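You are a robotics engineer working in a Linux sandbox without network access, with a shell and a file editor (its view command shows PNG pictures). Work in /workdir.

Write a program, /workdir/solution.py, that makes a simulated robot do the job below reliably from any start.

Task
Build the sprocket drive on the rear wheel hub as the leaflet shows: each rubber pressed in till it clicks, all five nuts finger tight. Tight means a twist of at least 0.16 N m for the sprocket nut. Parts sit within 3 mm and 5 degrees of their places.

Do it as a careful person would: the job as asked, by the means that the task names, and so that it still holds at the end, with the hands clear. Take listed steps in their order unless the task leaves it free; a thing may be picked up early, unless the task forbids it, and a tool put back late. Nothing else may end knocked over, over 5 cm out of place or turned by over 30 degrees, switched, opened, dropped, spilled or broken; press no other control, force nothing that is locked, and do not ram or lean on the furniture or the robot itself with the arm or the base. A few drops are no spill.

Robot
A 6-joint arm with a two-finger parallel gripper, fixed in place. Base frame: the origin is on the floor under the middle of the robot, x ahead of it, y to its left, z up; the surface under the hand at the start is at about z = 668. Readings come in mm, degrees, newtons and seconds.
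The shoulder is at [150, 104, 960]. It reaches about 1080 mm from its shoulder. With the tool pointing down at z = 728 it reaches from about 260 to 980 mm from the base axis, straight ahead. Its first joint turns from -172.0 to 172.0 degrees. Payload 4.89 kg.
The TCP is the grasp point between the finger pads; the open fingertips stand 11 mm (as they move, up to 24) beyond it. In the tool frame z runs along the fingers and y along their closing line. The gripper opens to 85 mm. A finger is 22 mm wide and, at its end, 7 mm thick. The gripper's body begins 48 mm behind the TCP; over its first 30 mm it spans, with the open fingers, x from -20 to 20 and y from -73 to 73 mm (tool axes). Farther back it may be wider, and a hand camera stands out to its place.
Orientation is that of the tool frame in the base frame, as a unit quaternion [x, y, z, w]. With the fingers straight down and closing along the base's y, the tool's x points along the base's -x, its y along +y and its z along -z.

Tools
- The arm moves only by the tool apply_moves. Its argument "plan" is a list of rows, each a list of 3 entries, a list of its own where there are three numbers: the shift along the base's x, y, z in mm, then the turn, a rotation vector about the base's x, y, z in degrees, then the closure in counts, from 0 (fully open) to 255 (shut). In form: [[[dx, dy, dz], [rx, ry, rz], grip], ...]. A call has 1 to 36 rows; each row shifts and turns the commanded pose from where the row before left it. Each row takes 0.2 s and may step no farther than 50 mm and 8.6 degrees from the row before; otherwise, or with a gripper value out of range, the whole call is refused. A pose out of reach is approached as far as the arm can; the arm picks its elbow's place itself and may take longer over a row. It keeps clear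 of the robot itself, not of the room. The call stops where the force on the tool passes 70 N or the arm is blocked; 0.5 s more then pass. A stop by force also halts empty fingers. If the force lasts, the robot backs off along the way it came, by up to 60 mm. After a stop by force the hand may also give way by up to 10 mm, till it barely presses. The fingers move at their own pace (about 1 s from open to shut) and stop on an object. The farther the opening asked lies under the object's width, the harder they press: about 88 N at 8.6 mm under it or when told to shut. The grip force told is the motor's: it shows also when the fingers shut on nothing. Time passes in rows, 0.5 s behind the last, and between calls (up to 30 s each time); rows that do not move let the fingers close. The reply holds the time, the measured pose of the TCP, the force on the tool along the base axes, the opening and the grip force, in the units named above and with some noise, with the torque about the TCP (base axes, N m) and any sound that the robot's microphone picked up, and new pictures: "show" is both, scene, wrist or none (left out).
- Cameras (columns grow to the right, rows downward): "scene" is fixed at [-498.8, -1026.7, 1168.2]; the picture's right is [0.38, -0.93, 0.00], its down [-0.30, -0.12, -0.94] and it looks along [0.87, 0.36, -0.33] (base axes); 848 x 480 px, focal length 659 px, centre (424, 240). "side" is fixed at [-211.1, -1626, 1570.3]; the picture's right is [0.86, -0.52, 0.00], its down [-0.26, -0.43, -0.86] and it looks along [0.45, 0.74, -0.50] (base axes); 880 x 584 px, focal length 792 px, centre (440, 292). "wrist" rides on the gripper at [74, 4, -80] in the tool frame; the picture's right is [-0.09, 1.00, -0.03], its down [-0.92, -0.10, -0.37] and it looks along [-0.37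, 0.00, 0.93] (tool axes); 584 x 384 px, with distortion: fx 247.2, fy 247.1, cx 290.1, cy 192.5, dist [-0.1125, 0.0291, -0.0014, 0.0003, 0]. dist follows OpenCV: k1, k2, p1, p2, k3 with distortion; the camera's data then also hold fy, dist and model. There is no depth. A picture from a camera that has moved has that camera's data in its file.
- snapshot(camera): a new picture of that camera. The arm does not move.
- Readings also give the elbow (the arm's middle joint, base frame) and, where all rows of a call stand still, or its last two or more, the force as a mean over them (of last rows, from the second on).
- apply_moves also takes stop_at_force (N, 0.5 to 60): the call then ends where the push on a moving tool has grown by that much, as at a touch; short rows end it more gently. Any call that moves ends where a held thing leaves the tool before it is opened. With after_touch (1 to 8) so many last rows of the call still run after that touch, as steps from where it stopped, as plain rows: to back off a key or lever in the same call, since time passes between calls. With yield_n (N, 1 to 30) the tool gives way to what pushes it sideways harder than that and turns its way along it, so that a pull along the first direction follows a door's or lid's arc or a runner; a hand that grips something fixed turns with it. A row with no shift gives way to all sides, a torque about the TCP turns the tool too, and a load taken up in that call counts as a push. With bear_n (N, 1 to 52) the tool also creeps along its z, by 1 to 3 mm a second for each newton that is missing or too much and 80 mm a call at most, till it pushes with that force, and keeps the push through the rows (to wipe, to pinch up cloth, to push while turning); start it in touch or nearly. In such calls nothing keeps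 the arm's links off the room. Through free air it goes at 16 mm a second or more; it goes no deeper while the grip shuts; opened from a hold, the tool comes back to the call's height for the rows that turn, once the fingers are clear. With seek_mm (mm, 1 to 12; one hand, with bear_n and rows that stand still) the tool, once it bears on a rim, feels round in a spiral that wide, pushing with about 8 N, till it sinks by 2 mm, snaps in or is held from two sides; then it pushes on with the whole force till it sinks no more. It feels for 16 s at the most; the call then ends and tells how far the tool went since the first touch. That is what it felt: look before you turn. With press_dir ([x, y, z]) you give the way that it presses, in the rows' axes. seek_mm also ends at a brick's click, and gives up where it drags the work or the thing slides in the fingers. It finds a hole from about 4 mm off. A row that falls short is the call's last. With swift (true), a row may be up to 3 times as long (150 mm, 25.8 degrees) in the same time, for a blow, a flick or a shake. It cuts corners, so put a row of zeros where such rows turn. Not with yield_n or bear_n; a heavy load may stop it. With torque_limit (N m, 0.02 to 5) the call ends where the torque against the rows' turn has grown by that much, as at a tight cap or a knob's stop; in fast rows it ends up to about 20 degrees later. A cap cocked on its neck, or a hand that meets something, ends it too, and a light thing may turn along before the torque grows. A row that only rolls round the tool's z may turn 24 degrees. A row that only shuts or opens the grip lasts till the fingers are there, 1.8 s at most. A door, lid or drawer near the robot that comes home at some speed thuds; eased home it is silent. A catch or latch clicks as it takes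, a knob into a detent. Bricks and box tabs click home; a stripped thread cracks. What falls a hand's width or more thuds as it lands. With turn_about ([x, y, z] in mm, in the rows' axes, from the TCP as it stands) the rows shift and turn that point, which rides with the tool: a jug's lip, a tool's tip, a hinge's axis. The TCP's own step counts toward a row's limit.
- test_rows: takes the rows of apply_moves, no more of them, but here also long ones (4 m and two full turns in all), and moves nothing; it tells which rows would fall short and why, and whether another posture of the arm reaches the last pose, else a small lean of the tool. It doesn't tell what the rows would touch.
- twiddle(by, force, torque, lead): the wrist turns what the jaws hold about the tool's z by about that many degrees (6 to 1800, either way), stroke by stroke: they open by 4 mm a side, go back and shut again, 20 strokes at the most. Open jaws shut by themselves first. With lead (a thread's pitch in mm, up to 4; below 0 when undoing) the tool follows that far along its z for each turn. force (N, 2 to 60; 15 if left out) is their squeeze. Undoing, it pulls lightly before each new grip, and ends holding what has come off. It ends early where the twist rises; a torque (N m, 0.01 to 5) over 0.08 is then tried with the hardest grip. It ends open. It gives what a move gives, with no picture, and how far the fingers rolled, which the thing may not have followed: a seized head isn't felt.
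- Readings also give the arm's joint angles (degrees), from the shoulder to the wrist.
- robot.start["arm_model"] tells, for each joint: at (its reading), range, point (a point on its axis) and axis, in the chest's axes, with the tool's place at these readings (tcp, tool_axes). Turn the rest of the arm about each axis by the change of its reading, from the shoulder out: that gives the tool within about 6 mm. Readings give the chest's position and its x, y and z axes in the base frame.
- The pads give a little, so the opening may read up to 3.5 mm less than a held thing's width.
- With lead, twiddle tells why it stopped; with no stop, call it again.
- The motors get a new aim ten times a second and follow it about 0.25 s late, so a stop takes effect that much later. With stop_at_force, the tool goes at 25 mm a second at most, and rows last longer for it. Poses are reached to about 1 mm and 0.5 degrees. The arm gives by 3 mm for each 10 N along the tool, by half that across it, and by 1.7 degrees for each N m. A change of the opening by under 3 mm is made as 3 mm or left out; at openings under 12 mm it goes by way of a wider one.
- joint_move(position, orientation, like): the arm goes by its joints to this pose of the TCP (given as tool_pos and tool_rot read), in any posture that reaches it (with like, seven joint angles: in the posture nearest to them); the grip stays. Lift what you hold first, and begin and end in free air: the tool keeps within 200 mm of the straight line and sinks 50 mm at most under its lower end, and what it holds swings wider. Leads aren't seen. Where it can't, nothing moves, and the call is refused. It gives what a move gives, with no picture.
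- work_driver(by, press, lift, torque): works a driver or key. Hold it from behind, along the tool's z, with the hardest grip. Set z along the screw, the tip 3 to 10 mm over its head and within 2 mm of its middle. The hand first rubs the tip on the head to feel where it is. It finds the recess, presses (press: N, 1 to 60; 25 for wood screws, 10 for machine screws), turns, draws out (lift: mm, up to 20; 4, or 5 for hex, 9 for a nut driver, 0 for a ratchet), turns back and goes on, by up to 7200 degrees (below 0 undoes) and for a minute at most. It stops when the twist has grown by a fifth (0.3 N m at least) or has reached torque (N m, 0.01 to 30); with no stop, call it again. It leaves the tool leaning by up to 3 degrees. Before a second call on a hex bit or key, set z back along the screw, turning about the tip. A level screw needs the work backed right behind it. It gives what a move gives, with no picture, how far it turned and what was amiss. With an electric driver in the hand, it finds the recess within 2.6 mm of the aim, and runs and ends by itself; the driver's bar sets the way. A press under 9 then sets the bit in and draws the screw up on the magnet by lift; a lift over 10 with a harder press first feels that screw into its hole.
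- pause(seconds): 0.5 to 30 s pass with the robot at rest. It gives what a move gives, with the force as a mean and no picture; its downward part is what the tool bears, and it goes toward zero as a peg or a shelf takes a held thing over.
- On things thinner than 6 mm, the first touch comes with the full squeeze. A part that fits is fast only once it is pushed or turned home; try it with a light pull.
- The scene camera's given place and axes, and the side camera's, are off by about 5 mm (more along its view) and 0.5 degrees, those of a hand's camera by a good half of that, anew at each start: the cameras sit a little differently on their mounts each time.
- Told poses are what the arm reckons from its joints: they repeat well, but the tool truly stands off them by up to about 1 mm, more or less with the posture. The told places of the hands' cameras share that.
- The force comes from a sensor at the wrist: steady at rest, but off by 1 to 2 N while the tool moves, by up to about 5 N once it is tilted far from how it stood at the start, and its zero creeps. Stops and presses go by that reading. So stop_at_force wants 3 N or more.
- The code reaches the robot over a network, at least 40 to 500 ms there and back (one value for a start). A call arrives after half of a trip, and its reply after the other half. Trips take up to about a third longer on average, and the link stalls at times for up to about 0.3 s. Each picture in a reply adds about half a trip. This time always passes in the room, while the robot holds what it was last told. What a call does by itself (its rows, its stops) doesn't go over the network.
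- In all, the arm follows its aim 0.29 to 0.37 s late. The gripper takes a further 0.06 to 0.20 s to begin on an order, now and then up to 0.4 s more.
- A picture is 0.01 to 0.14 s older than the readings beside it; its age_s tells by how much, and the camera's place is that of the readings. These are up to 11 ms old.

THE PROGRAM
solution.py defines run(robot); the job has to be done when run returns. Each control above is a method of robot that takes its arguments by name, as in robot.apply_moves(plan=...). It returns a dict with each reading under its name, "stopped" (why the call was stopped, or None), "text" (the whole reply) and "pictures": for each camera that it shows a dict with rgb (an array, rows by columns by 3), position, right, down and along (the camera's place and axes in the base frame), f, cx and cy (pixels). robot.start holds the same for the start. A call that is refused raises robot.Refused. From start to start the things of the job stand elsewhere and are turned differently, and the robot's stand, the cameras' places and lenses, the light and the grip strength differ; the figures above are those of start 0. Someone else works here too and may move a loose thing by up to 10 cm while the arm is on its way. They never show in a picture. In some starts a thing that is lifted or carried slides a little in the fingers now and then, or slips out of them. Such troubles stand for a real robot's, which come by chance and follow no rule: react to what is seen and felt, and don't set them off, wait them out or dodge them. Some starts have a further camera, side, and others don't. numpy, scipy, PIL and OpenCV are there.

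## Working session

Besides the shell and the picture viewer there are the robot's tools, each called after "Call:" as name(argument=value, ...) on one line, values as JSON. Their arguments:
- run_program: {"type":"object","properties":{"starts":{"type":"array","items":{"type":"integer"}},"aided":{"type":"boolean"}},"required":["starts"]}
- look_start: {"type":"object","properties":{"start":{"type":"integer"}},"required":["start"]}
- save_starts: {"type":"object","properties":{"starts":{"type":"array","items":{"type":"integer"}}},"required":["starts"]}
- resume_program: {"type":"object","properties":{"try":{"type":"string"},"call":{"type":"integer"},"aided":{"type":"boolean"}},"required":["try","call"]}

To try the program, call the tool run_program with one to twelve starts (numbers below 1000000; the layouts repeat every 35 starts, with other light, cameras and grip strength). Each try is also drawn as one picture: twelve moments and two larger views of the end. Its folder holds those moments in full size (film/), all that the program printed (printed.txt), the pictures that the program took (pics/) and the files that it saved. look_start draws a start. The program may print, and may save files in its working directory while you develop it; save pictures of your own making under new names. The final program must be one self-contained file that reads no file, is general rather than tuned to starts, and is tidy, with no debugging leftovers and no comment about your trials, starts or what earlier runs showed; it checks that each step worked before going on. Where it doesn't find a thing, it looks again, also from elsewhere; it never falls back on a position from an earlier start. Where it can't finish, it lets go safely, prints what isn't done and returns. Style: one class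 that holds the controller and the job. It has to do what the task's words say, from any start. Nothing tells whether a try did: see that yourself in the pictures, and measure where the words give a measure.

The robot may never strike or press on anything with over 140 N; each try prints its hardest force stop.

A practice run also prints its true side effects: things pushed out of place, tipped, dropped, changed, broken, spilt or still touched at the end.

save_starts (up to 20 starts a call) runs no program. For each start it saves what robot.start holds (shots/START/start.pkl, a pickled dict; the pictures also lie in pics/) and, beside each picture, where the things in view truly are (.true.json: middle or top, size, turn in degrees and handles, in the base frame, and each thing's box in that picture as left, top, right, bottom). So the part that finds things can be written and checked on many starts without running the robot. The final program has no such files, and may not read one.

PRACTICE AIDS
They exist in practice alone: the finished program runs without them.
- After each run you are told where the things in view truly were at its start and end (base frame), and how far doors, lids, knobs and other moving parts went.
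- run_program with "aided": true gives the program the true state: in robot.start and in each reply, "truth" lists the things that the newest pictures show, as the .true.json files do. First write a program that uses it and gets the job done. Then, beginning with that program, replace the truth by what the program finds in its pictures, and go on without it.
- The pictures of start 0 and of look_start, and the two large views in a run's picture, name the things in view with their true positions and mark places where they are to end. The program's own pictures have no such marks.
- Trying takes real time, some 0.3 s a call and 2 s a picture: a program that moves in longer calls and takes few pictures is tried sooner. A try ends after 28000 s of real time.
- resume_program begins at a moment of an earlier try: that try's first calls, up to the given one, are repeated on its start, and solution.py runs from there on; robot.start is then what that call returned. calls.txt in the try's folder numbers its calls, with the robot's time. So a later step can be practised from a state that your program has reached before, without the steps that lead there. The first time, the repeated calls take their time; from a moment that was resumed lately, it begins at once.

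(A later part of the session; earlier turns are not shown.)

```bash
cd /workdir && ls src tmp runs | head -120 && wc -l src/*
```

```text
runs:
003_start3
004_start3
005_start3
006_start0
006_start20
006_start34
006_start7
007_start3
008_start3
009_start3
010_start18
010_start5
011_start0
011_start11
011_start20
011_start24
011_start28
011_start31
011_start34
011_start7

src:
a_head.py
b_vision.py
c_fit.py
d_parts.py
e_motion.py
f_find.py
g_grasp.py
h_job.py
x_collect.py
z_dev.py

tmp:
_all.py
base.py
cam.py
fit0.py
fit1.py
lib.py
m.png
mont.py
scenes0.png
scenes1.png
scenes1s.png
scenes2.png
scenes2s.png
scenes3.png
scenes3s.png
scenes4.png
scenes4s.png
scenes5.png
scenes5s.png
show.py
t1.py
t2.py
t20.py
t21.py
t22.py
t23.py
t24.py
t25.py
t26.py
t27.py
t28.py
t3.py
t4.py
t5.py
t6.py
  181 src/a_head.py
  131 src/b_vision.py
  110 src/c_fit.py
  113 src/d_parts.py
  165 src/e_motion.py
  189 src/f_find.py
  141 src/g_grasp.py
  123 src/h_job.py
   20 src/x_collect.py
   20 src/z_dev.py
 1193 total
```

```bash
cd /workdir && cat src/a_head.py src/b_vision.py
```

```text
"""Builds the sprocket drive on the rear wheel hub, in the leaflet's order.

Sleeve, five cush rubbers, carrier, sprocket, five nuts, spacer. All things are
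found with the wrist camera, which is first calibrated on the hub itself.
Lengths are in mm, angles in degrees, forces in N and torques in N m.
A pose of the hand is (x, y, z, yaw, tilt); the tilt is about its closing line.
"""
from itertools import product
from types import SimpleNamespace as Record

import cv2
import numpy as np
from scipy.ndimage import maximum_filter
from scipy.optimize import least_squares
from scipy.spatial.transform import Rotation

# The kit's proportions. Radii scale with its measured width, heights with its measured height.
HUB = Record(face=68.0, radius=64.0, seal=18.65, pocket=13.15, pitch=43.0, flange=73.0)
AXLE = Record(radius=8.0, tip=5.5, height=58.2)
STUDS = Record(pitch=53.0, tip=4.0, hole=5.3, height=35.0)
# width: between the pads; grip: fingertips over the underside; seat: top over the hub's face.
PARTS = {
    "sleeve": Record(radius=13.5, bore=8.45, height=10.0, width=27.0, grip=1.5, seat=10.0),
    "rubber": Record(radius=12.7, bore=5.6, height=24.0, width=25.0, grip=12.0, seat=8.0),
    "carrier": Record(radius=65.8, bore=8.4, height=51.0, width=39.2, grip=33.0, seat=40.0,
                      disc=28.0, studs=46.0),
    "sprocket": Record(radius=71.5, bore=38.7, height=7.0, width=33.8, grip=-1.0, seat=24.0,
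                       rest=13.7),
    "nut": Record(radius=8.5, bore=5.2, height=11.0, width=17.0, grip=2.0, seat=36.0),
    "spacer": Record(radius=12.0, bore=8.45, height=14.0, width=24.0, grip=2.0, seat=54.0),
}
LARGE = ("carrier", "sprocket")

# The robot.
ARM = Record(root=np.array([60.0, 0.0, 960.0]), offset=134.0, wrist=100.0, hand=242.0,
             straight=817.0, longest=808.0, shortest=170.0, roll=168.0)
OPEN = 85.0
HOVER = 10.0
WIDTHS = [0.0, 8.8, 18.4, 35.2, 52.5, 68.5, OPEN]
COUNTS = [255, 230, 200, 150, 100, 50, 0]

# The map of the bench: its cells, and the gaps kept round things with the cost of not keeping them.
CELL = 2.0
GAPS = {2: 400.0, 4: 60.0, 8: 20.0, 16: 5.0}

UP = np.array([0.0, 0.0, 1.0])
STILL = (np.zeros(3), np.zeros(3))


# ---------------------------------------------------------------- geometry

def heading(angle):
    """Level unit vector(s) at this angle from the base's x."""
    a = np.radians(angle)
    return np.stack([np.cos(a), np.sin(a), np.zeros_like(a)], -1)


def bearing(vector):
    return np.degrees(np.arctan2(vector[1], vector[0]))


def wrap(angle, period=360.0):
    return (angle + period / 2) % period - period / 2


def unit(vectors):
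    return vectors / np.maximum(np.linalg.norm(vectors, axis=-1, keepdims=True), 1e-9)


def apart(a, b):
    """Distance as seen from above."""
    return np.linalg.norm(np.asarray(a)[..., :2] - np.asarray(b)[..., :2], axis=-1)


def at_height(point, z):
    return np.array([point[0], point[1], z], float)


def raised(pose, by):
    return np.r_[pose[:3] + by * UP, pose[3:]]


def five(centre, radius, angle):
    """The five places of a bolt circle."""
    return centre + radius * heading(angle + 72.0 * np.arange(5))


def turn(vector):
    return cv2.Rodrigues(np.radians(np.asarray(vector, float)))[0]


def attitude(yaw, tilt=0.0):
    """Tool axes: fingers down and turned by yaw, then their tips swung away from the camera."""
    return turn(yaw * UP) @ turn([0.0, -tilt, 0.0]) @ np.diag([-1.0, 1.0, -1.0])


# ---------------------------------------------------------------- the robot's shape

def posture(pose):
    """The arm at a pose: its stretch, its first and last joint's angle, and its wrist's links."""
    axes = attitude(*pose[3:])
    wrist = pose[:3] - ARM.hand * axes[:, 2]
    aside = np.degrees(np.arcsin(min(1.0, ARM.offset / apart(wrist, ARM.root))))
    swing = bearing(wrist - ARM.root) - aside
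    across = heading(swing + 90.0)
    outward = unit(np.cross(axes[:, 2], across))
    bend = wrist - ARM.wrist * outward
    forearm = bend - ARM.offset * across
    stretch = np.linalg.norm(forearm - ARM.root)
    elbow = (forearm + ARM.root + UP * np.sqrt(max(ARM.straight ** 2 - stretch ** 2, 0.0))) / 2
    return Record(stretch=stretch, swing=swing,
                  roll=np.degrees(np.arctan2(axes[:, 1] @ outward, -axes[:, 0] @ outward)),
                  links=[(wrist, bend - 25 * outward), (bend, forearm - 25 * across), (forearm, elbow)])


def facing(position, roll=0.0):
    """The upright pose at this position that has the last joint at roll."""
    return np.r_[position, posture(np.r_[position, 0.0, 0.0]).swing - roll, 0.0]


def in_reach(pose):
    arm = posture(pose)
    return (ARM.shortest < arm.stretch < ARM.longest
            and abs(arm.roll) < ARM.roll and abs(arm.swing - pose[3]) < 180)


def drawn_in(pose):
    """The pose, shifted towards the robot as far as its reach demands."""
    pose = np.array(pose, float)
    while posture(pose).stretch > ARM.longest and apart(pose, ARM.root) > 300:
        pose[:3] -= 5.0 * heading(bearing(pose[:3] - ARM.root))
    return pose


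def tip_length(opening):
    """How far the fingertips stand beyond the TCP; they swing on an arc."""
    return np.sqrt(57.0 ** 2 - (opening / 2 - 6.5) ** 2) - 33.1


def pinch_pose(low, depth, yaw, tilt, width):
    """The pose that has the fingers' lowest corners level with the point low, and their pads
    centred over it at depth above that."""
    axes, slant = attitude(yaw, tilt), np.radians(max(abs(tilt), 0.01))
    chord = min(depth / np.tan(slant), 22 / np.cos(slant) - depth * np.tan(slant))
    side = np.copysign(1.0, tilt)
    corner = low - side * heading(yaw) * (chord - depth * np.tan(slant)) / 2
    return np.r_[corner - 11 * side * axes[:, 0] - tip_length(width) * axes[:, 2], yaw, tilt]


def hand_blocks(opening):
    """The fingers, their links and the palm, each as the eight corners of a block (tool frame)."""
    def section(z, half_x, y0, y1):
        return [(x, y, z) for x in (-half_x, half_x) for y in (y0, y1)]

    tip, pad = tip_length(opening), opening / 2
    blocks = [section(-48, 20, -40, 40) + section(-78, 30, -40, 40)]
    for s in (-1, 1):
        blocks.append(section(tip, 11, s * pad, s * (pad + 7))
                      + section(tip - 38, 11, s * pad, s * (pad + 14)))
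        blocks.append(section(tip - 38, 17, s * pad, s * (pad + 30))
                      + section(-70, 20, s * 5, s * 73))
    return np.array(blocks, float)


def hand_points(opening):
    """Points all over the fingers, the gripper's body and the camera (tool frame)."""
    camera = list(product((-115, -68), (45, 102), (-24, 32)))
    shares = [(1 - s, s) for s in np.linspace(0, 1, 4)]
    blend = np.array([np.einsum("i,j,k", *mix).ravel() for mix in product(shares, repeat=3)])
    body = [40 * heading(np.arange(0, 360, 30)) + z * UP for z in range(-78, -290, -20)]
    return np.vstack([blend @ block for block in [*hand_blocks(opening), camera]] + body)


def arm_points(pose):
    """Points on the underside of the wrist and the forearm."""
    around = heading(np.arange(0, 360, 60))
    shell = 48 * np.vstack([around, unit(around - UP), -UP])
    lines = np.vstack([np.linspace(a, b, 10) for a, b in posture(pose).links])
    return (lines[:, None] + shell).reshape(-1, 3)


# ---------------------------------------------------------------- pictures

def aim_view(view, mount):
    """Sets a view's true pose from its told pose and the camera's error on its bracket."""
    view.position = view.told_position + view.tool_axes @ mount[:3]
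    view.axes = turn(mount[3:]).T @ view.told_axes


def project(view, points):
    """Pixel positions of points; far outside the picture for those out of the lens's field."""
    q = (points - view.position) @ view.axes.T
    depth = np.maximum(q[..., 2], 0.4 * np.hypot(q[..., 0], q[..., 1]) + 1e-6)
    x, y = q[..., 0] / depth, q[..., 1] / depth
    k1, k2, p1, p2, k3 = view.dist
    r = x * x + y * y
    gain = 1 + r * (k1 + r * (k2 + r * k3))
    bent = np.stack([x * gain + 2 * p1 * x * y + p2 * (r + 2 * x * x),
                     y * gain + 2 * p2 * x * y + p1 * (r + 2 * y * y)], -1)
    return bent * view.focal + view.middle


def make_view(picture, mount, position, axes, opening):
    """A wrist picture with its camera model and a mask of what the hand leaves visible."""
    view = Record(
        rgb=picture["rgb"].astype(np.float32),
        tool_axes=axes,
        told_position=np.array(picture["position"], float),
        told_axes=Rotation.from_matrix([picture[k] for k in ("right", "down", "along")]).as_matrix(),
        focal=np.array([picture["f"], picture.get("fy", picture["f"])]),
        middle=np.array([picture["cx"], picture["cy"]]),
        dist=picture.get("dist", [0.0] * 5))
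    view.tone = np.sqrt(view.rgb / np.median(view.rgb[:200]) + 0.05)
    view.edges = edge_directions(view.tone, 0.6)
    aim_view(view, mount)
    clear = np.ones(view.rgb.shape[:2], np.uint8)
    for block in hand_blocks(opening):
        corners = project(view, position + block @ axes.T)
        cv2.fillConvexPoly(clear, cv2.convexHull(corners.astype(np.int32)), 0)
    view.clear = cv2.erode(clear, np.ones((9, 9)), borderValue=0).astype(np.float32)
    return view


def sample(image, pixels, method=cv2.INTER_LINEAR):
    """The image's values at a list or a grid of pixel positions."""
    grid = pixels.astype(np.float32).reshape(len(pixels), -1, 2)
    return cv2.remap(image, grid, None, method).reshape(pixels.shape[:-1] + image.shape[2:])


def level_grid(centre, half, step):
    """A square of points on the level plane through centre; columns run along x."""
    ticks = step * np.arange(-round(half / step), round(half / step) + 1)
    x, y = np.meshgrid(ticks, ticks)
    return centre + np.dstack([x, y, np.zeros_like(x)])


def edge_directions(tone, blur):
    """Cosine and sine of twice the angle of each pixel's gradient; weak edges fade."""
    tone = cv2.GaussianBlur(tone, (0, 0), blur)
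    gx, gy = (cv2.Sobel(tone, -1, dx, 1 - dx, scale=0.125) for dx in (1, 0))
    xx, yy, xy = (gx * gx).sum(2), (gy * gy).sum(2), (gx * gy).sum(2)
    return np.array([xx - yy, 2 * xy]) / (xx + yy + np.float32(0.025 ** 2))


def edge_field(view, grid):
    """A view's edge directions on a level grid."""
    pixels = project(view, grid)
    clear = cv2.erode(sample(view.clear, pixels), np.ones((3, 3)))
    return edge_directions(sample(view.tone, pixels), 0.8) * clear


def along_edges(field, cells, tangents):
    """For each cell, how well (-1 to 1) an edge there runs along the tangent."""
    twice = 2 * np.arctan2(tangents[..., 1], tangents[..., 0])
    return -sample(field[0], cells) * np.cos(twice) - sample(field[1], cells) * np.sin(twice)


def ring_map(field, radius):
    """How well (-1 to 1) a circle of so many cells, centred on each cell, lies along edges."""
    size = int(radius + 2)
    y, x = np.mgrid[-size:size + 1, -size:size + 1]
    band = np.maximum(0.0, 1 - abs(np.hypot(x, y) - radius))
    twice = 2 * np.arctan2(y, x)
    return sum(cv2.filter2D(part, -1, (band * wave(twice) / band.sum()).astype(np.float32),
                            borderType=cv2.BORDER_CONSTANT)
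               for part, wave in zip(field, (np.cos, np.sin)))


def peaks(score, spacing, count):
    """Rows and columns of the highest local maxima."""
    rows, cols = np.nonzero((score == maximum_filter(score, spacing)) & (score > 0))
    best = np.argsort(-score[rows, cols])[:count]
    return rows[best], cols[best]


def best_wheel(grid, centre_map, hole_map, pitch):
    """The best (score, centre, angle) of a round thing with five holes or studs on a circle."""
    step = grid[0, 1, 0] - grid[0, 0, 0]
    angles = np.arange(0.0, 72.0, 1.5)
    offsets = np.array([five(0.0, pitch / step, a)[:, :2] for a in angles])
    best = (-1.0, grid[0, 0], 0.0)
    for row, col in zip(*peaks(centre_map, 5, 40)):
        holes = sample(hole_map, offsets + (col, row)).mean(1)
        score = 0.4 * centre_map[row, col] + 0.6 * holes.max()
        if score > best[0]:
            best = (score, grid[row, col], angles[holes.argmax()])
    return best


def spot_hub(view, centre, half, sizes):
    """Searches a level square for the hub's face: (score, centre, angle, apparent size)."""
    step = (view.position[2] - centre[2]) / view.focal[0]
    grid = level_grid(centre, half, step)
    field = edge_field(view, grid)
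    found = []
    for size in sizes:
        rim, seal, pocket = (ring_map(field, r * size / step)
                             for r in (HUB.radius, HUB.seal, HUB.pocket))
        found.append(best_wheel(grid, (rim + seal) / 2, pocket, HUB.pitch * size) + (size,))
    return max(found, key=lambda f: f[0])


def crossing(sights):
    """The point nearest to several lines of sight, each given by two points."""
    matrix, vector = np.zeros((3, 3)), np.zeros(3)
    for eye, point in sights:
        across = np.eye(3) - np.outer(unit(point - eye), unit(point - eye))
        matrix += across
        vector += across @ eye
    return np.linalg.solve(matrix, vector)
```

```bash
cd /workdir && cat src/c_fit.py src/d_parts.py src/e_motion.py
```

```text
# ---------------------------------------------------------------- outlines
# An outline is an array of rows: point, tangent, and +1 or -1 where its outside is
# known to be the brighter or the darker side. A solid is (x, y, foot, top, radius).

def circle(centre, radius, outside=0, count=36):
    angles = np.arange(count) * 360.0 / count
    return np.c_[centre + radius * heading(angles), heading(angles + 90), np.full(count, outside)]


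def hexagon(centre, flat, angle):
    normals = np.repeat(angle + 60.0 * np.arange(6), 7)
    along = np.tile(np.linspace(-0.42, 0.42, 7), 6)[:, None]
    tangents = heading(normals + 90)
    return np.c_[centre + flat * (heading(normals) + along * tangents), tangents, np.zeros(42)]


def hidden(points, eye, solids):
    """Which points lie behind one of the upright cylinders, seen from eye."""
    slope = (eye - points)[:, :2] / np.maximum(eye[2] - points[:, 2:], 1.0)
    behind = np.zeros(len(points), bool)
    for x, y, foot, top, radius in solids:
        offset = (x, y) - points[:, :2]
        rise = (offset * slope).sum(1) / ((slope ** 2).sum(1) + 1e-9)
        rise = np.clip(rise, np.maximum(foot - points[:, 2], 0), np.maximum(top - points[:, 2], 0))
        near = np.linalg.norm(offset - slope * rise[:, None], axis=1) < radius
        behind |= near & (points[:, 2] < top - 1.0)
    return behind


def trace(view, outline, solids):
    """An outline in a picture: its pixels, its directions there, and which of them are in sight."""
    pixels = project(view, outline[:, :3])
    along = unit(project(view, outline[:, :3] + 0.1 * outline[:, 3:6]) - pixels)
    visible = (sample(view.clear, pixels) > 0.99) & ~hidden(outline[:, :3], view.position, solids)
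    return pixels, along, visible


def agreement(views, outline, solids=()):
    """For each point of an outline that a view has in sight, how well it runs along an edge."""
    scores = [np.zeros(1)]
    for view in views:
        pixels, along, visible = trace(view, outline, solids)
        scores.append(along_edges(view.edges, pixels, along)[visible])
    return np.concatenate(scores)


def find_edges(view, outline, solids, reach):
    """For each visible point of an outline, the strongest edge within reach pixels across it."""
    pixels, along, visible = trace(view, outline, solids)
    normal = np.c_[-along[:, 1], along[:, 0]]
    ticks = 0.25 * np.arange(-round(4 * reach) - 3, round(4 * reach) + 4)
    line = pixels[:, None] + normal[:, None] * ticks[:, None]
    profile = np.mean([sample(view.tone, line + k * along[:, None], cv2.INTER_CUBIC)
                       for k in (-0.8, 0.0, 0.8)], 0)
    step, ticks = profile[:, 6:] - profile[:, :-6], ticks[3:-3]
    strength = np.linalg.norm(step, axis=2) * (step.sum(2) * outline[:, 6:] >= 0)
    best = np.clip((strength * np.exp(-0.5 * (ticks / reach) ** 2)).argmax(1), 1, len(ticks) - 2)
    before, peak, after = (strength[np.arange(len(best)), best + k] for k in (-1, 0, 1))
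    between = np.clip(0.5 * (before - after) / np.minimum(before - 2 * peak + after, -1e-9), -1, 1)
    return Record(pixels=pixels + normal * (ticks[best] + 0.25 * between)[:, None],
                  normal=normal, visible=visible, found=visible & (peak > 0.04))


def fit(shape, guess, slack, views, reaches=(3.0, 2.0, 1.5), calibrate=False):
    """Fits shape(values) -> (outline, solids) to the edges in the views.

    slack is how far each value may be expected to lie from its guess. With calibrate, the last
    six values are the camera's error on its bracket. Returns the values and the share of the
    visible outline that lies on an edge.
    """
    def misses(values):
        points = shape(values)[0][:, :3]
        if calibrate:
            for view in views:
                aim_view(view, values[-6:])
        return np.concatenate([((project(v, points) - e.pixels) * e.normal).sum(1)[e.found]
                               for v, e in zip(views, edges)])

    guess, slack = np.array(guess, float), np.array(slack, float)
    change = np.zeros(len(guess))
    for reach in reaches:
        outline, solids = shape(guess + slack * change)
        edges = [find_edges(view, outline, solids, reach) for view in views]
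        change = least_squares(lambda c: np.r_[misses(guess + slack * c), np.repeat(0.1 * c, 9)],
                               change, loss="cauchy", f_scale=reach / 5, max_nfev=15).x
        close = abs(misses(guess + slack * change)) < 0.5
    visible = max(sum(e.visible.sum() for e in edges), 0.25 * len(outline))
    return guess + slack * change, close.sum() / visible


def hub_shape(values):
    """values: centre of the face, angle of a pocket, scale of width, scale of height."""
    centre, angle, wide, tall = values[:3], values[3], values[4], values[5]
    tip = centre + UP * AXLE.height * tall
    rings = [circle(p, HUB.pocket * wide) for p in five(centre, HUB.pitch * wide, angle)]
    rings += [circle(centre, HUB.radius * wide), circle(centre, HUB.seal * wide),
              circle(tip, AXLE.tip * wide)]
    return np.vstack(rings), [(*centre, tip[2], (AXLE.radius + 1) * wide)]


def axle_scale(views, face, wide):
    """The kit's scale of height: the one that puts the axle's end on edges in all views."""
    def on_edges(tall):
        grid = level_grid(face + UP * AXLE.height * tall, 12.0, 0.5)
        maps = [ring_map(edge_field(view, grid), AXLE.tip * wide / 0.5) for view in views]
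        return np.mean(maps, 0)[len(grid) // 2, len(grid) // 2]

    return max(np.arange(0.7, 1.45, 0.005), key=on_edges)


# ---------------------------------------------------------------- the bench and the parts in pictures

def tint(rgb):
    """Colour without brightness: the logarithms of red and of blue over green."""
    rgb = np.log(np.asarray(rgb) + 3.0)
    return rgb[..., [0, 2]] - rgb[..., [1]]


def colour_at(views, points):
    """The median colour of those points that are in sight."""
    pixels = [project(view, points) for view in views]
    colours = np.vstack([sample(v.rgb, p)[sample(v.clear, p) > 0.99] for v, p in zip(views, pixels)])
    return np.median(colours, 0) if len(colours) else np.zeros(3)


def disc(radius):
    """A round brush for the map."""
    return cv2.getStructuringElement(cv2.MORPH_ELLIPSE, (2 * round(radius / CELL) + 1,) * 2)


def bare_bench(view, grid, bench_tint, white):
    """Which cells of a grid on the bench are in sight, and which of them show bare bench."""
    pixels = project(view, grid)
    seen = sample(view.clear, pixels) > 0.99
    rgb = cv2.GaussianBlur(sample(view.rgb, pixels), (0, 0), 0.7)
    slope = np.hypot(*(cv2.Sobel(np.log(rgb.mean(2) + 10), -1, dx, 1 - dx, scale=0.125)
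                       for dx in (0, 1)))
    off_colour = np.linalg.norm(tint(cv2.blur(rgb, (3, 3))) - bench_tint, axis=2)
    alike = off_colour < 0.03 + 0.3 * np.linalg.norm(bench_tint - white)
    plain = cv2.medianBlur((seen & alike & (slope < 0.08)).astype(np.uint8), 3)
    plain = cv2.morphologyEx(plain, cv2.MORPH_OPEN, np.ones((3, 3)))
    _, patch, stats, _ = cv2.connectedComponentsWithStats(plain, connectivity=4)
    plain &= (stats[:, cv2.CC_STAT_AREA] > 400)[patch]
    return seen, seen & (cv2.dilate(plain, disc(CELL)) > 0)


def tall_things(grid, bare, known):
    """A safe guess at the height of the large things on the map that are not among the known ones.

    Seen from the robot, they are taken to rise a little more steeply than a standing leaflet.
    """
    def polar(cells, size, way=0):
        root = tuple((ARM.root - grid[0, 0])[:2] / CELL)
        return cv2.warpPolar(cells.astype(np.float32), size, root, 900, cv2.WARP_FILL_OUTLIERS + way)

    other = (~bare & ~known).astype(np.uint8)
    large = cv2.dilate(cv2.morphologyEx(other, cv2.MORPH_OPEN, disc(32)), disc(16)) & other
    open_bench = cv2.findNonZero(cv2.morphologyEx(bare.astype(np.uint8), cv2.MORPH_OPEN, disc(20)))
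    if open_bench is None:
        raise RuntimeError("the bench was not made out")
    bench = cv2.fillConvexPoly(np.zeros_like(other), cv2.convexHull(open_bench), 1)
    rays = polar(large, (900, 2880)) * (polar(bench, (900, 2880)).cumsum(1) > 0)
    passed = rays.cumsum(1)
    depth = passed - np.maximum.accumulate(passed * (rays == 0), 1)
    return np.minimum(2.5 * CELL * polar(depth, bare.shape, cv2.WARP_INVERSE_MAP), 330.0)


def part_outline(kind, values, wide, tall):
    """Outline and solids of a part. values: centre of its top, its angle, its lean about x and y."""
    size, origin = PARTS[kind], np.zeros(3)
    rings, solids = [circle(origin, size.bore * wide, int(kind != "sprocket"))], []
    if kind == "carrier":
        plate, tips = (UP * (z - size.height) * tall for z in (size.disc, size.studs))
        rings += [circle(p, STUDS.tip * wide, count=20) for p in five(tips, STUDS.pitch * wide, values[3])]
        rings += [circle(plate, size.radius * wide), circle(origin, size.width / 2 * wide)]
        solids = [(*(values[:3] + plate), values[2], size.width / 2 * wide)]
    elif kind == "sprocket":
        rings += [circle(p, STUDS.hole * wide, count=20) for p in five(origin, STUDS.pitch * wide, values[3])]
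    elif kind == "nut":
        rings.append(hexagon(origin, size.radius * wide, values[3]))
    else:
        rings.append(circle(origin, size.radius * wide))
    outline, lean = np.vstack(rings), turn([values[4], values[5], 0.0]).T
    return np.c_[outline[:, :3] @ lean + values[:3], outline[:, 3:6] @ lean, outline[:, 6]], solids


def has_colour(kind, colour, white):
    """Whether a top face's colour suits the kind: red, golden or colourless."""
    red, blue = tint(colour) - white
    if kind == "spacer":
        return red > 0.6
    if kind in ("sleeve", "sprocket"):
        return red < 0.6 and blue < -0.5
    return red < 0.35 and blue > -0.4


def spot_parts(view, kind, centre, half, wide, tall):
    """Rough (score, top, angle) of upright parts of a kind whose tops lie level with centre."""
    size = PARTS[kind]
    step = (view.position[2] - centre[2]) / view.focal[0]
    step = step if kind in LARGE else min(step, 1.0)
    grid = level_grid(centre, half + size.radius * wide, step)
    field = edge_field(view, grid)

    def rings(radius, below=0.0):
        level = edge_field(view, grid - UP * below * tall) if below else field
        return ring_map(level, radius * wide / step)

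    if kind == "sprocket":
        return [best_wheel(grid, rings(size.bore), rings(STUDS.hole), STUDS.pitch * wide)]
    if kind == "carrier":
        body = (rings(size.radius, size.height - size.disc) + rings(size.bore)) / 2
        return [best_wheel(grid, body, rings(STUDS.tip, size.height - size.studs), STUDS.pitch * wide)]
    score = 0.6 * rings(size.bore) + 0.4 * rings(size.radius + 0.4 * (kind == "nut"))
    angles = np.arange(0.0, 60.0, 4.0)
    sides = np.array([hexagon(np.zeros(3), size.radius * wide / step, a) for a in angles])
    found = []
    for row, col in zip(*peaks(score, int(15 / step), 25)):
        match = along_edges(field, sides[..., :2] + (col, row), sides[..., 3:5])
        found.append((score[row, col], grid[row, col], angles[match.sum(1).argmax()]))
    return found


class SprocketDrive:
    """The controller and the job. A step that goes wrong raises RuntimeError and is tried again."""

    def __init__(self, robot):
        self.robot = robot
        self.reading = robot.start
        self.opening = OPEN
        self.ceiling = self.position[2] + 20.0
        self.mount = np.zeros(6)    # the camera's error on its bracket: shift and turn
        self.relief = {}            # for each gap, the heights that the hand has to stay over
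        self.loose = {}             # where the large parts lie on the bench
        self.hints = {}             # for each kind, places worth a closer look
        self.stack = 12.0           # how high the wide parts of the drive stand on the hub
        self.held = None
        self.clicked = False

    # ------------------------------------------------------------ the arm

    @property
    def position(self):
        return np.array(self.reading["tool_pos"], float)

    @property
    def axes(self):
        return Rotation.from_quat(self.reading["tool_rot"]).as_matrix()

    @property
    def pose(self):
        """The hand's pose, its yaw counted so that no change of it crosses the last joint's end."""
        axes, joints = self.axes, self.reading["joint angles"]
        rough = joints[0] - joints[-1]
        yaw = rough + wrap(bearing(axes[:, 1]) - 90 - rough)
        tilt = np.degrees(np.arctan2(axes[:, 2] @ heading(yaw), -axes[2, 2]))
        return np.r_[self.position, yaw, tilt]

    def send(self, steps, swift=False, **limits):
        """Runs (shift, turn) steps with the present opening. Tells whether a limit ended them."""
        grip = int(round(np.interp(self.opening, WIDTHS, COUNTS)))
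        rows = [[[float(v) for v in shift], [float(v) for v in spin], grip] for shift, spin in steps]
        for first in range(0, len(rows), 36):
            self.reading = self.robot.apply_moves(plan=rows[first:first + 36], swift=swift, **limits)
            self.clicked |= any(word in str(self.reading.get("heard")) for word in ("snap", "click"))
            stop = self.reading["stopped"] or ""
            if self.held and ("left the tool" in stop or self.reading["finger_force"] < 3):
                lost, self.held = self.held, None
                self.hints[lost.kind].insert(0, at_height(self.position + self.axes @ lost.top, self.level(lost.kind)))
                raise RuntimeError(f"the {lost.kind} slipped out of the fingers")
            if stop and not limits:
                raise RuntimeError(stop)
            if stop:
                return True
        return False

    def follow(self, poses, pace=40.0, rate=8.0, **limits):
        """Goes straight from pose to pose, by pace mm and rate degrees a row at most."""
        last, axes, steps = self.pose, self.axes, []
        for pose in poses:
            change = pose - last
            count = int(max(np.linalg.norm(change[:3]) / pace, np.linalg.norm(change[3:]) / rate)) + 1
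            for between in np.linspace(last, pose, count + 1)[1:]:
                axes, before = attitude(*between[3:]), axes
                steps.append((change[:3] / count,
                              Rotation.from_matrix(axes @ before.T).as_rotvec(degrees=True)))
            last = pose
        return self.send(steps + [STILL], swift=rate > 8.0, **limits)

    def settle(self, pose):
        """Goes to a pose nearby as exactly as the arm can."""
        for _ in range(4):
            self.follow([pose], pace=15.0)
            if apart(self.position, pose) < 0.2 and abs(self.pose - pose)[2:].max() < 0.35:
                break

    def feel(self, depth, force, pace=1.0):
        """Goes down by depth (up, if below zero), or till the hand meets this force."""
        count = int(abs(depth) / pace) + 1
        return self.send([(-UP * depth / count, np.zeros(3))] * count + [STILL], stop_at_force=force)

    def grip(self, opening):
        self.opening = float(np.clip(opening, 0.0, OPEN))
        self.send([STILL, STILL])

    def look(self):
        picture = self.robot.snapshot(camera="wrist")["pictures"]["wrist"]
        return make_view(picture, self.mount, self.position, self.axes, self.reading["grip_width"])

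    # ------------------------------------------------------------ keeping clear of things

    def map_bench(self, views, centre, radius):
        """Enters what the views show. Round centre, what two of them see replaces older knowledge."""
        seen, bare = np.sum([bare_bench(v, self.grid, self.bench_tint, self.white) for v in views], 0)
        self.bare = (bare > 0) | (self.bare & ((seen < 2) | (apart(self.grid, centre) > radius)))

    def draw_relief(self, without=None):
        """Works out the heights to stay over, leaving out the part that is to be taken."""
        height = np.maximum(self.towers, 26.0 * self.tall) * ~self.bare
        if without:
            height[apart(self.grid, without.top) < PARTS[without.kind].radius * self.wide + 9] = 0
        solids = [(self.hub, HUB.flange + 2, HUB.face + self.stack),
                  (self.hub, PARTS["spacer"].radius, HUB.face + AXLE.height)]
        if "carrier" in self.loose and not (without and without.kind == "carrier"):
            solids.append((self.loose["carrier"], PARTS["carrier"].radius, PARTS["carrier"].height))
        for centre, radius, top in solids:
            height = np.maximum(height, top * self.tall * (apart(self.grid, centre) < radius * self.wide))
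        self.relief = {gap: cv2.dilate((height + gap * (height > 0)).astype(np.float32), disc(gap))
                       for gap in GAPS}

    def height_at(self, layer, points):
        return sample(layer, (points - self.grid[0, 0])[..., :2] / CELL, cv2.INTER_NEAREST)

    def body(self, opening):
        """Points on the hand and on what it holds (tool frame)."""
        return np.vstack([hand_points(opening)] + ([self.held.points] if self.held else []))

    def overlaps(self, pose, body):
        """For each gap, by how much the arm would have to rise at this pose to keep it."""
        points = np.vstack([pose[:3] + body @ attitude(*pose[3:]).T, arm_points(pose)])
        return {gap: (self.bench + self.height_at(layer, points) - points[:, 2]).max()
                for gap, layer in self.relief.items()}

    def crowding(self, pose, body):
        """The cost of how near the arm comes to things at this pose."""
        return sum(GAPS[gap] * (1 + depth / 20) for gap, depth in self.overlaps(pose, body).items()
                   if depth > 0)

    def lifted(self, pose, body):
        """The pose, brought into reach and raised till it is well clear of everything."""
        for _ in range(40):
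            pose = drawn_in(pose)
            rise = max(self.overlaps(pose, body).values(), default=-np.inf) + 8.0
            if rise < 0.1:
                break
            pose = raised(pose, min(rise, 15.0))
        return pose

    def travel(self, goal):
        """Goes up as far as is needed, round the robot's base, and down to the goal."""
        ends = np.array([self.pose, goal])
        body = np.vstack([self.body(self.opening), hand_points(self.reading["grip_width"])])
        count = int(max(apart(*ends) / 36, np.linalg.norm(ends[1, 3:] - ends[0, 3:]) / 7.5)) + 1
        ends[:, :2] = [(apart(end, ARM.root), bearing(end[:3] - ARM.root)) for end in ends]
        way = np.linspace(*ends, 3 * count + 1)
        way[:, :2] = (ARM.root + way[:, :1] * heading(way[:, 1]))[:, :2]
        for _ in range(2):
            way = np.array([self.lifted(pose, body) for pose in way])
            z = maximum_filter(way[:, 2], 5)
            way[:, 2] = np.minimum(np.maximum.accumulate(z), np.maximum.accumulate(z[::-1])[::-1])
        way = [drawn_in(pose) for pose in way[::3]]
        self.follow([way[0], *way, way[-1], goal])

    def look_from(self, position, roll=0.0):
        """A picture from this place, or from as near to it as the arm can safely be."""
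        self.travel(self.lifted(facing(drawn_in(facing(position))[:3], roll), self.body(self.opening)))
        return self.look()

    def free_spot(self, radius, near):
        """A place on the bench with room for a thing of this radius and for the hand round it."""
        def room(blocked):
            return cv2.distanceTransform((~blocked).astype(np.uint8), cv2.DIST_L2, 5) * CELL

        lacks = [radius + 45 - room(~self.bare), 130 - room(self.relief[min(GAPS)] > 70 * self.tall),
                 abs(apart(self.grid, ARM.root) - 600) - 180]
        cost = apart(self.grid, near) + 30 * np.maximum(lacks, 0).sum(0)
        return at_height(self.grid[np.unravel_index(cost.argmin(), cost.shape)], self.bench)
```

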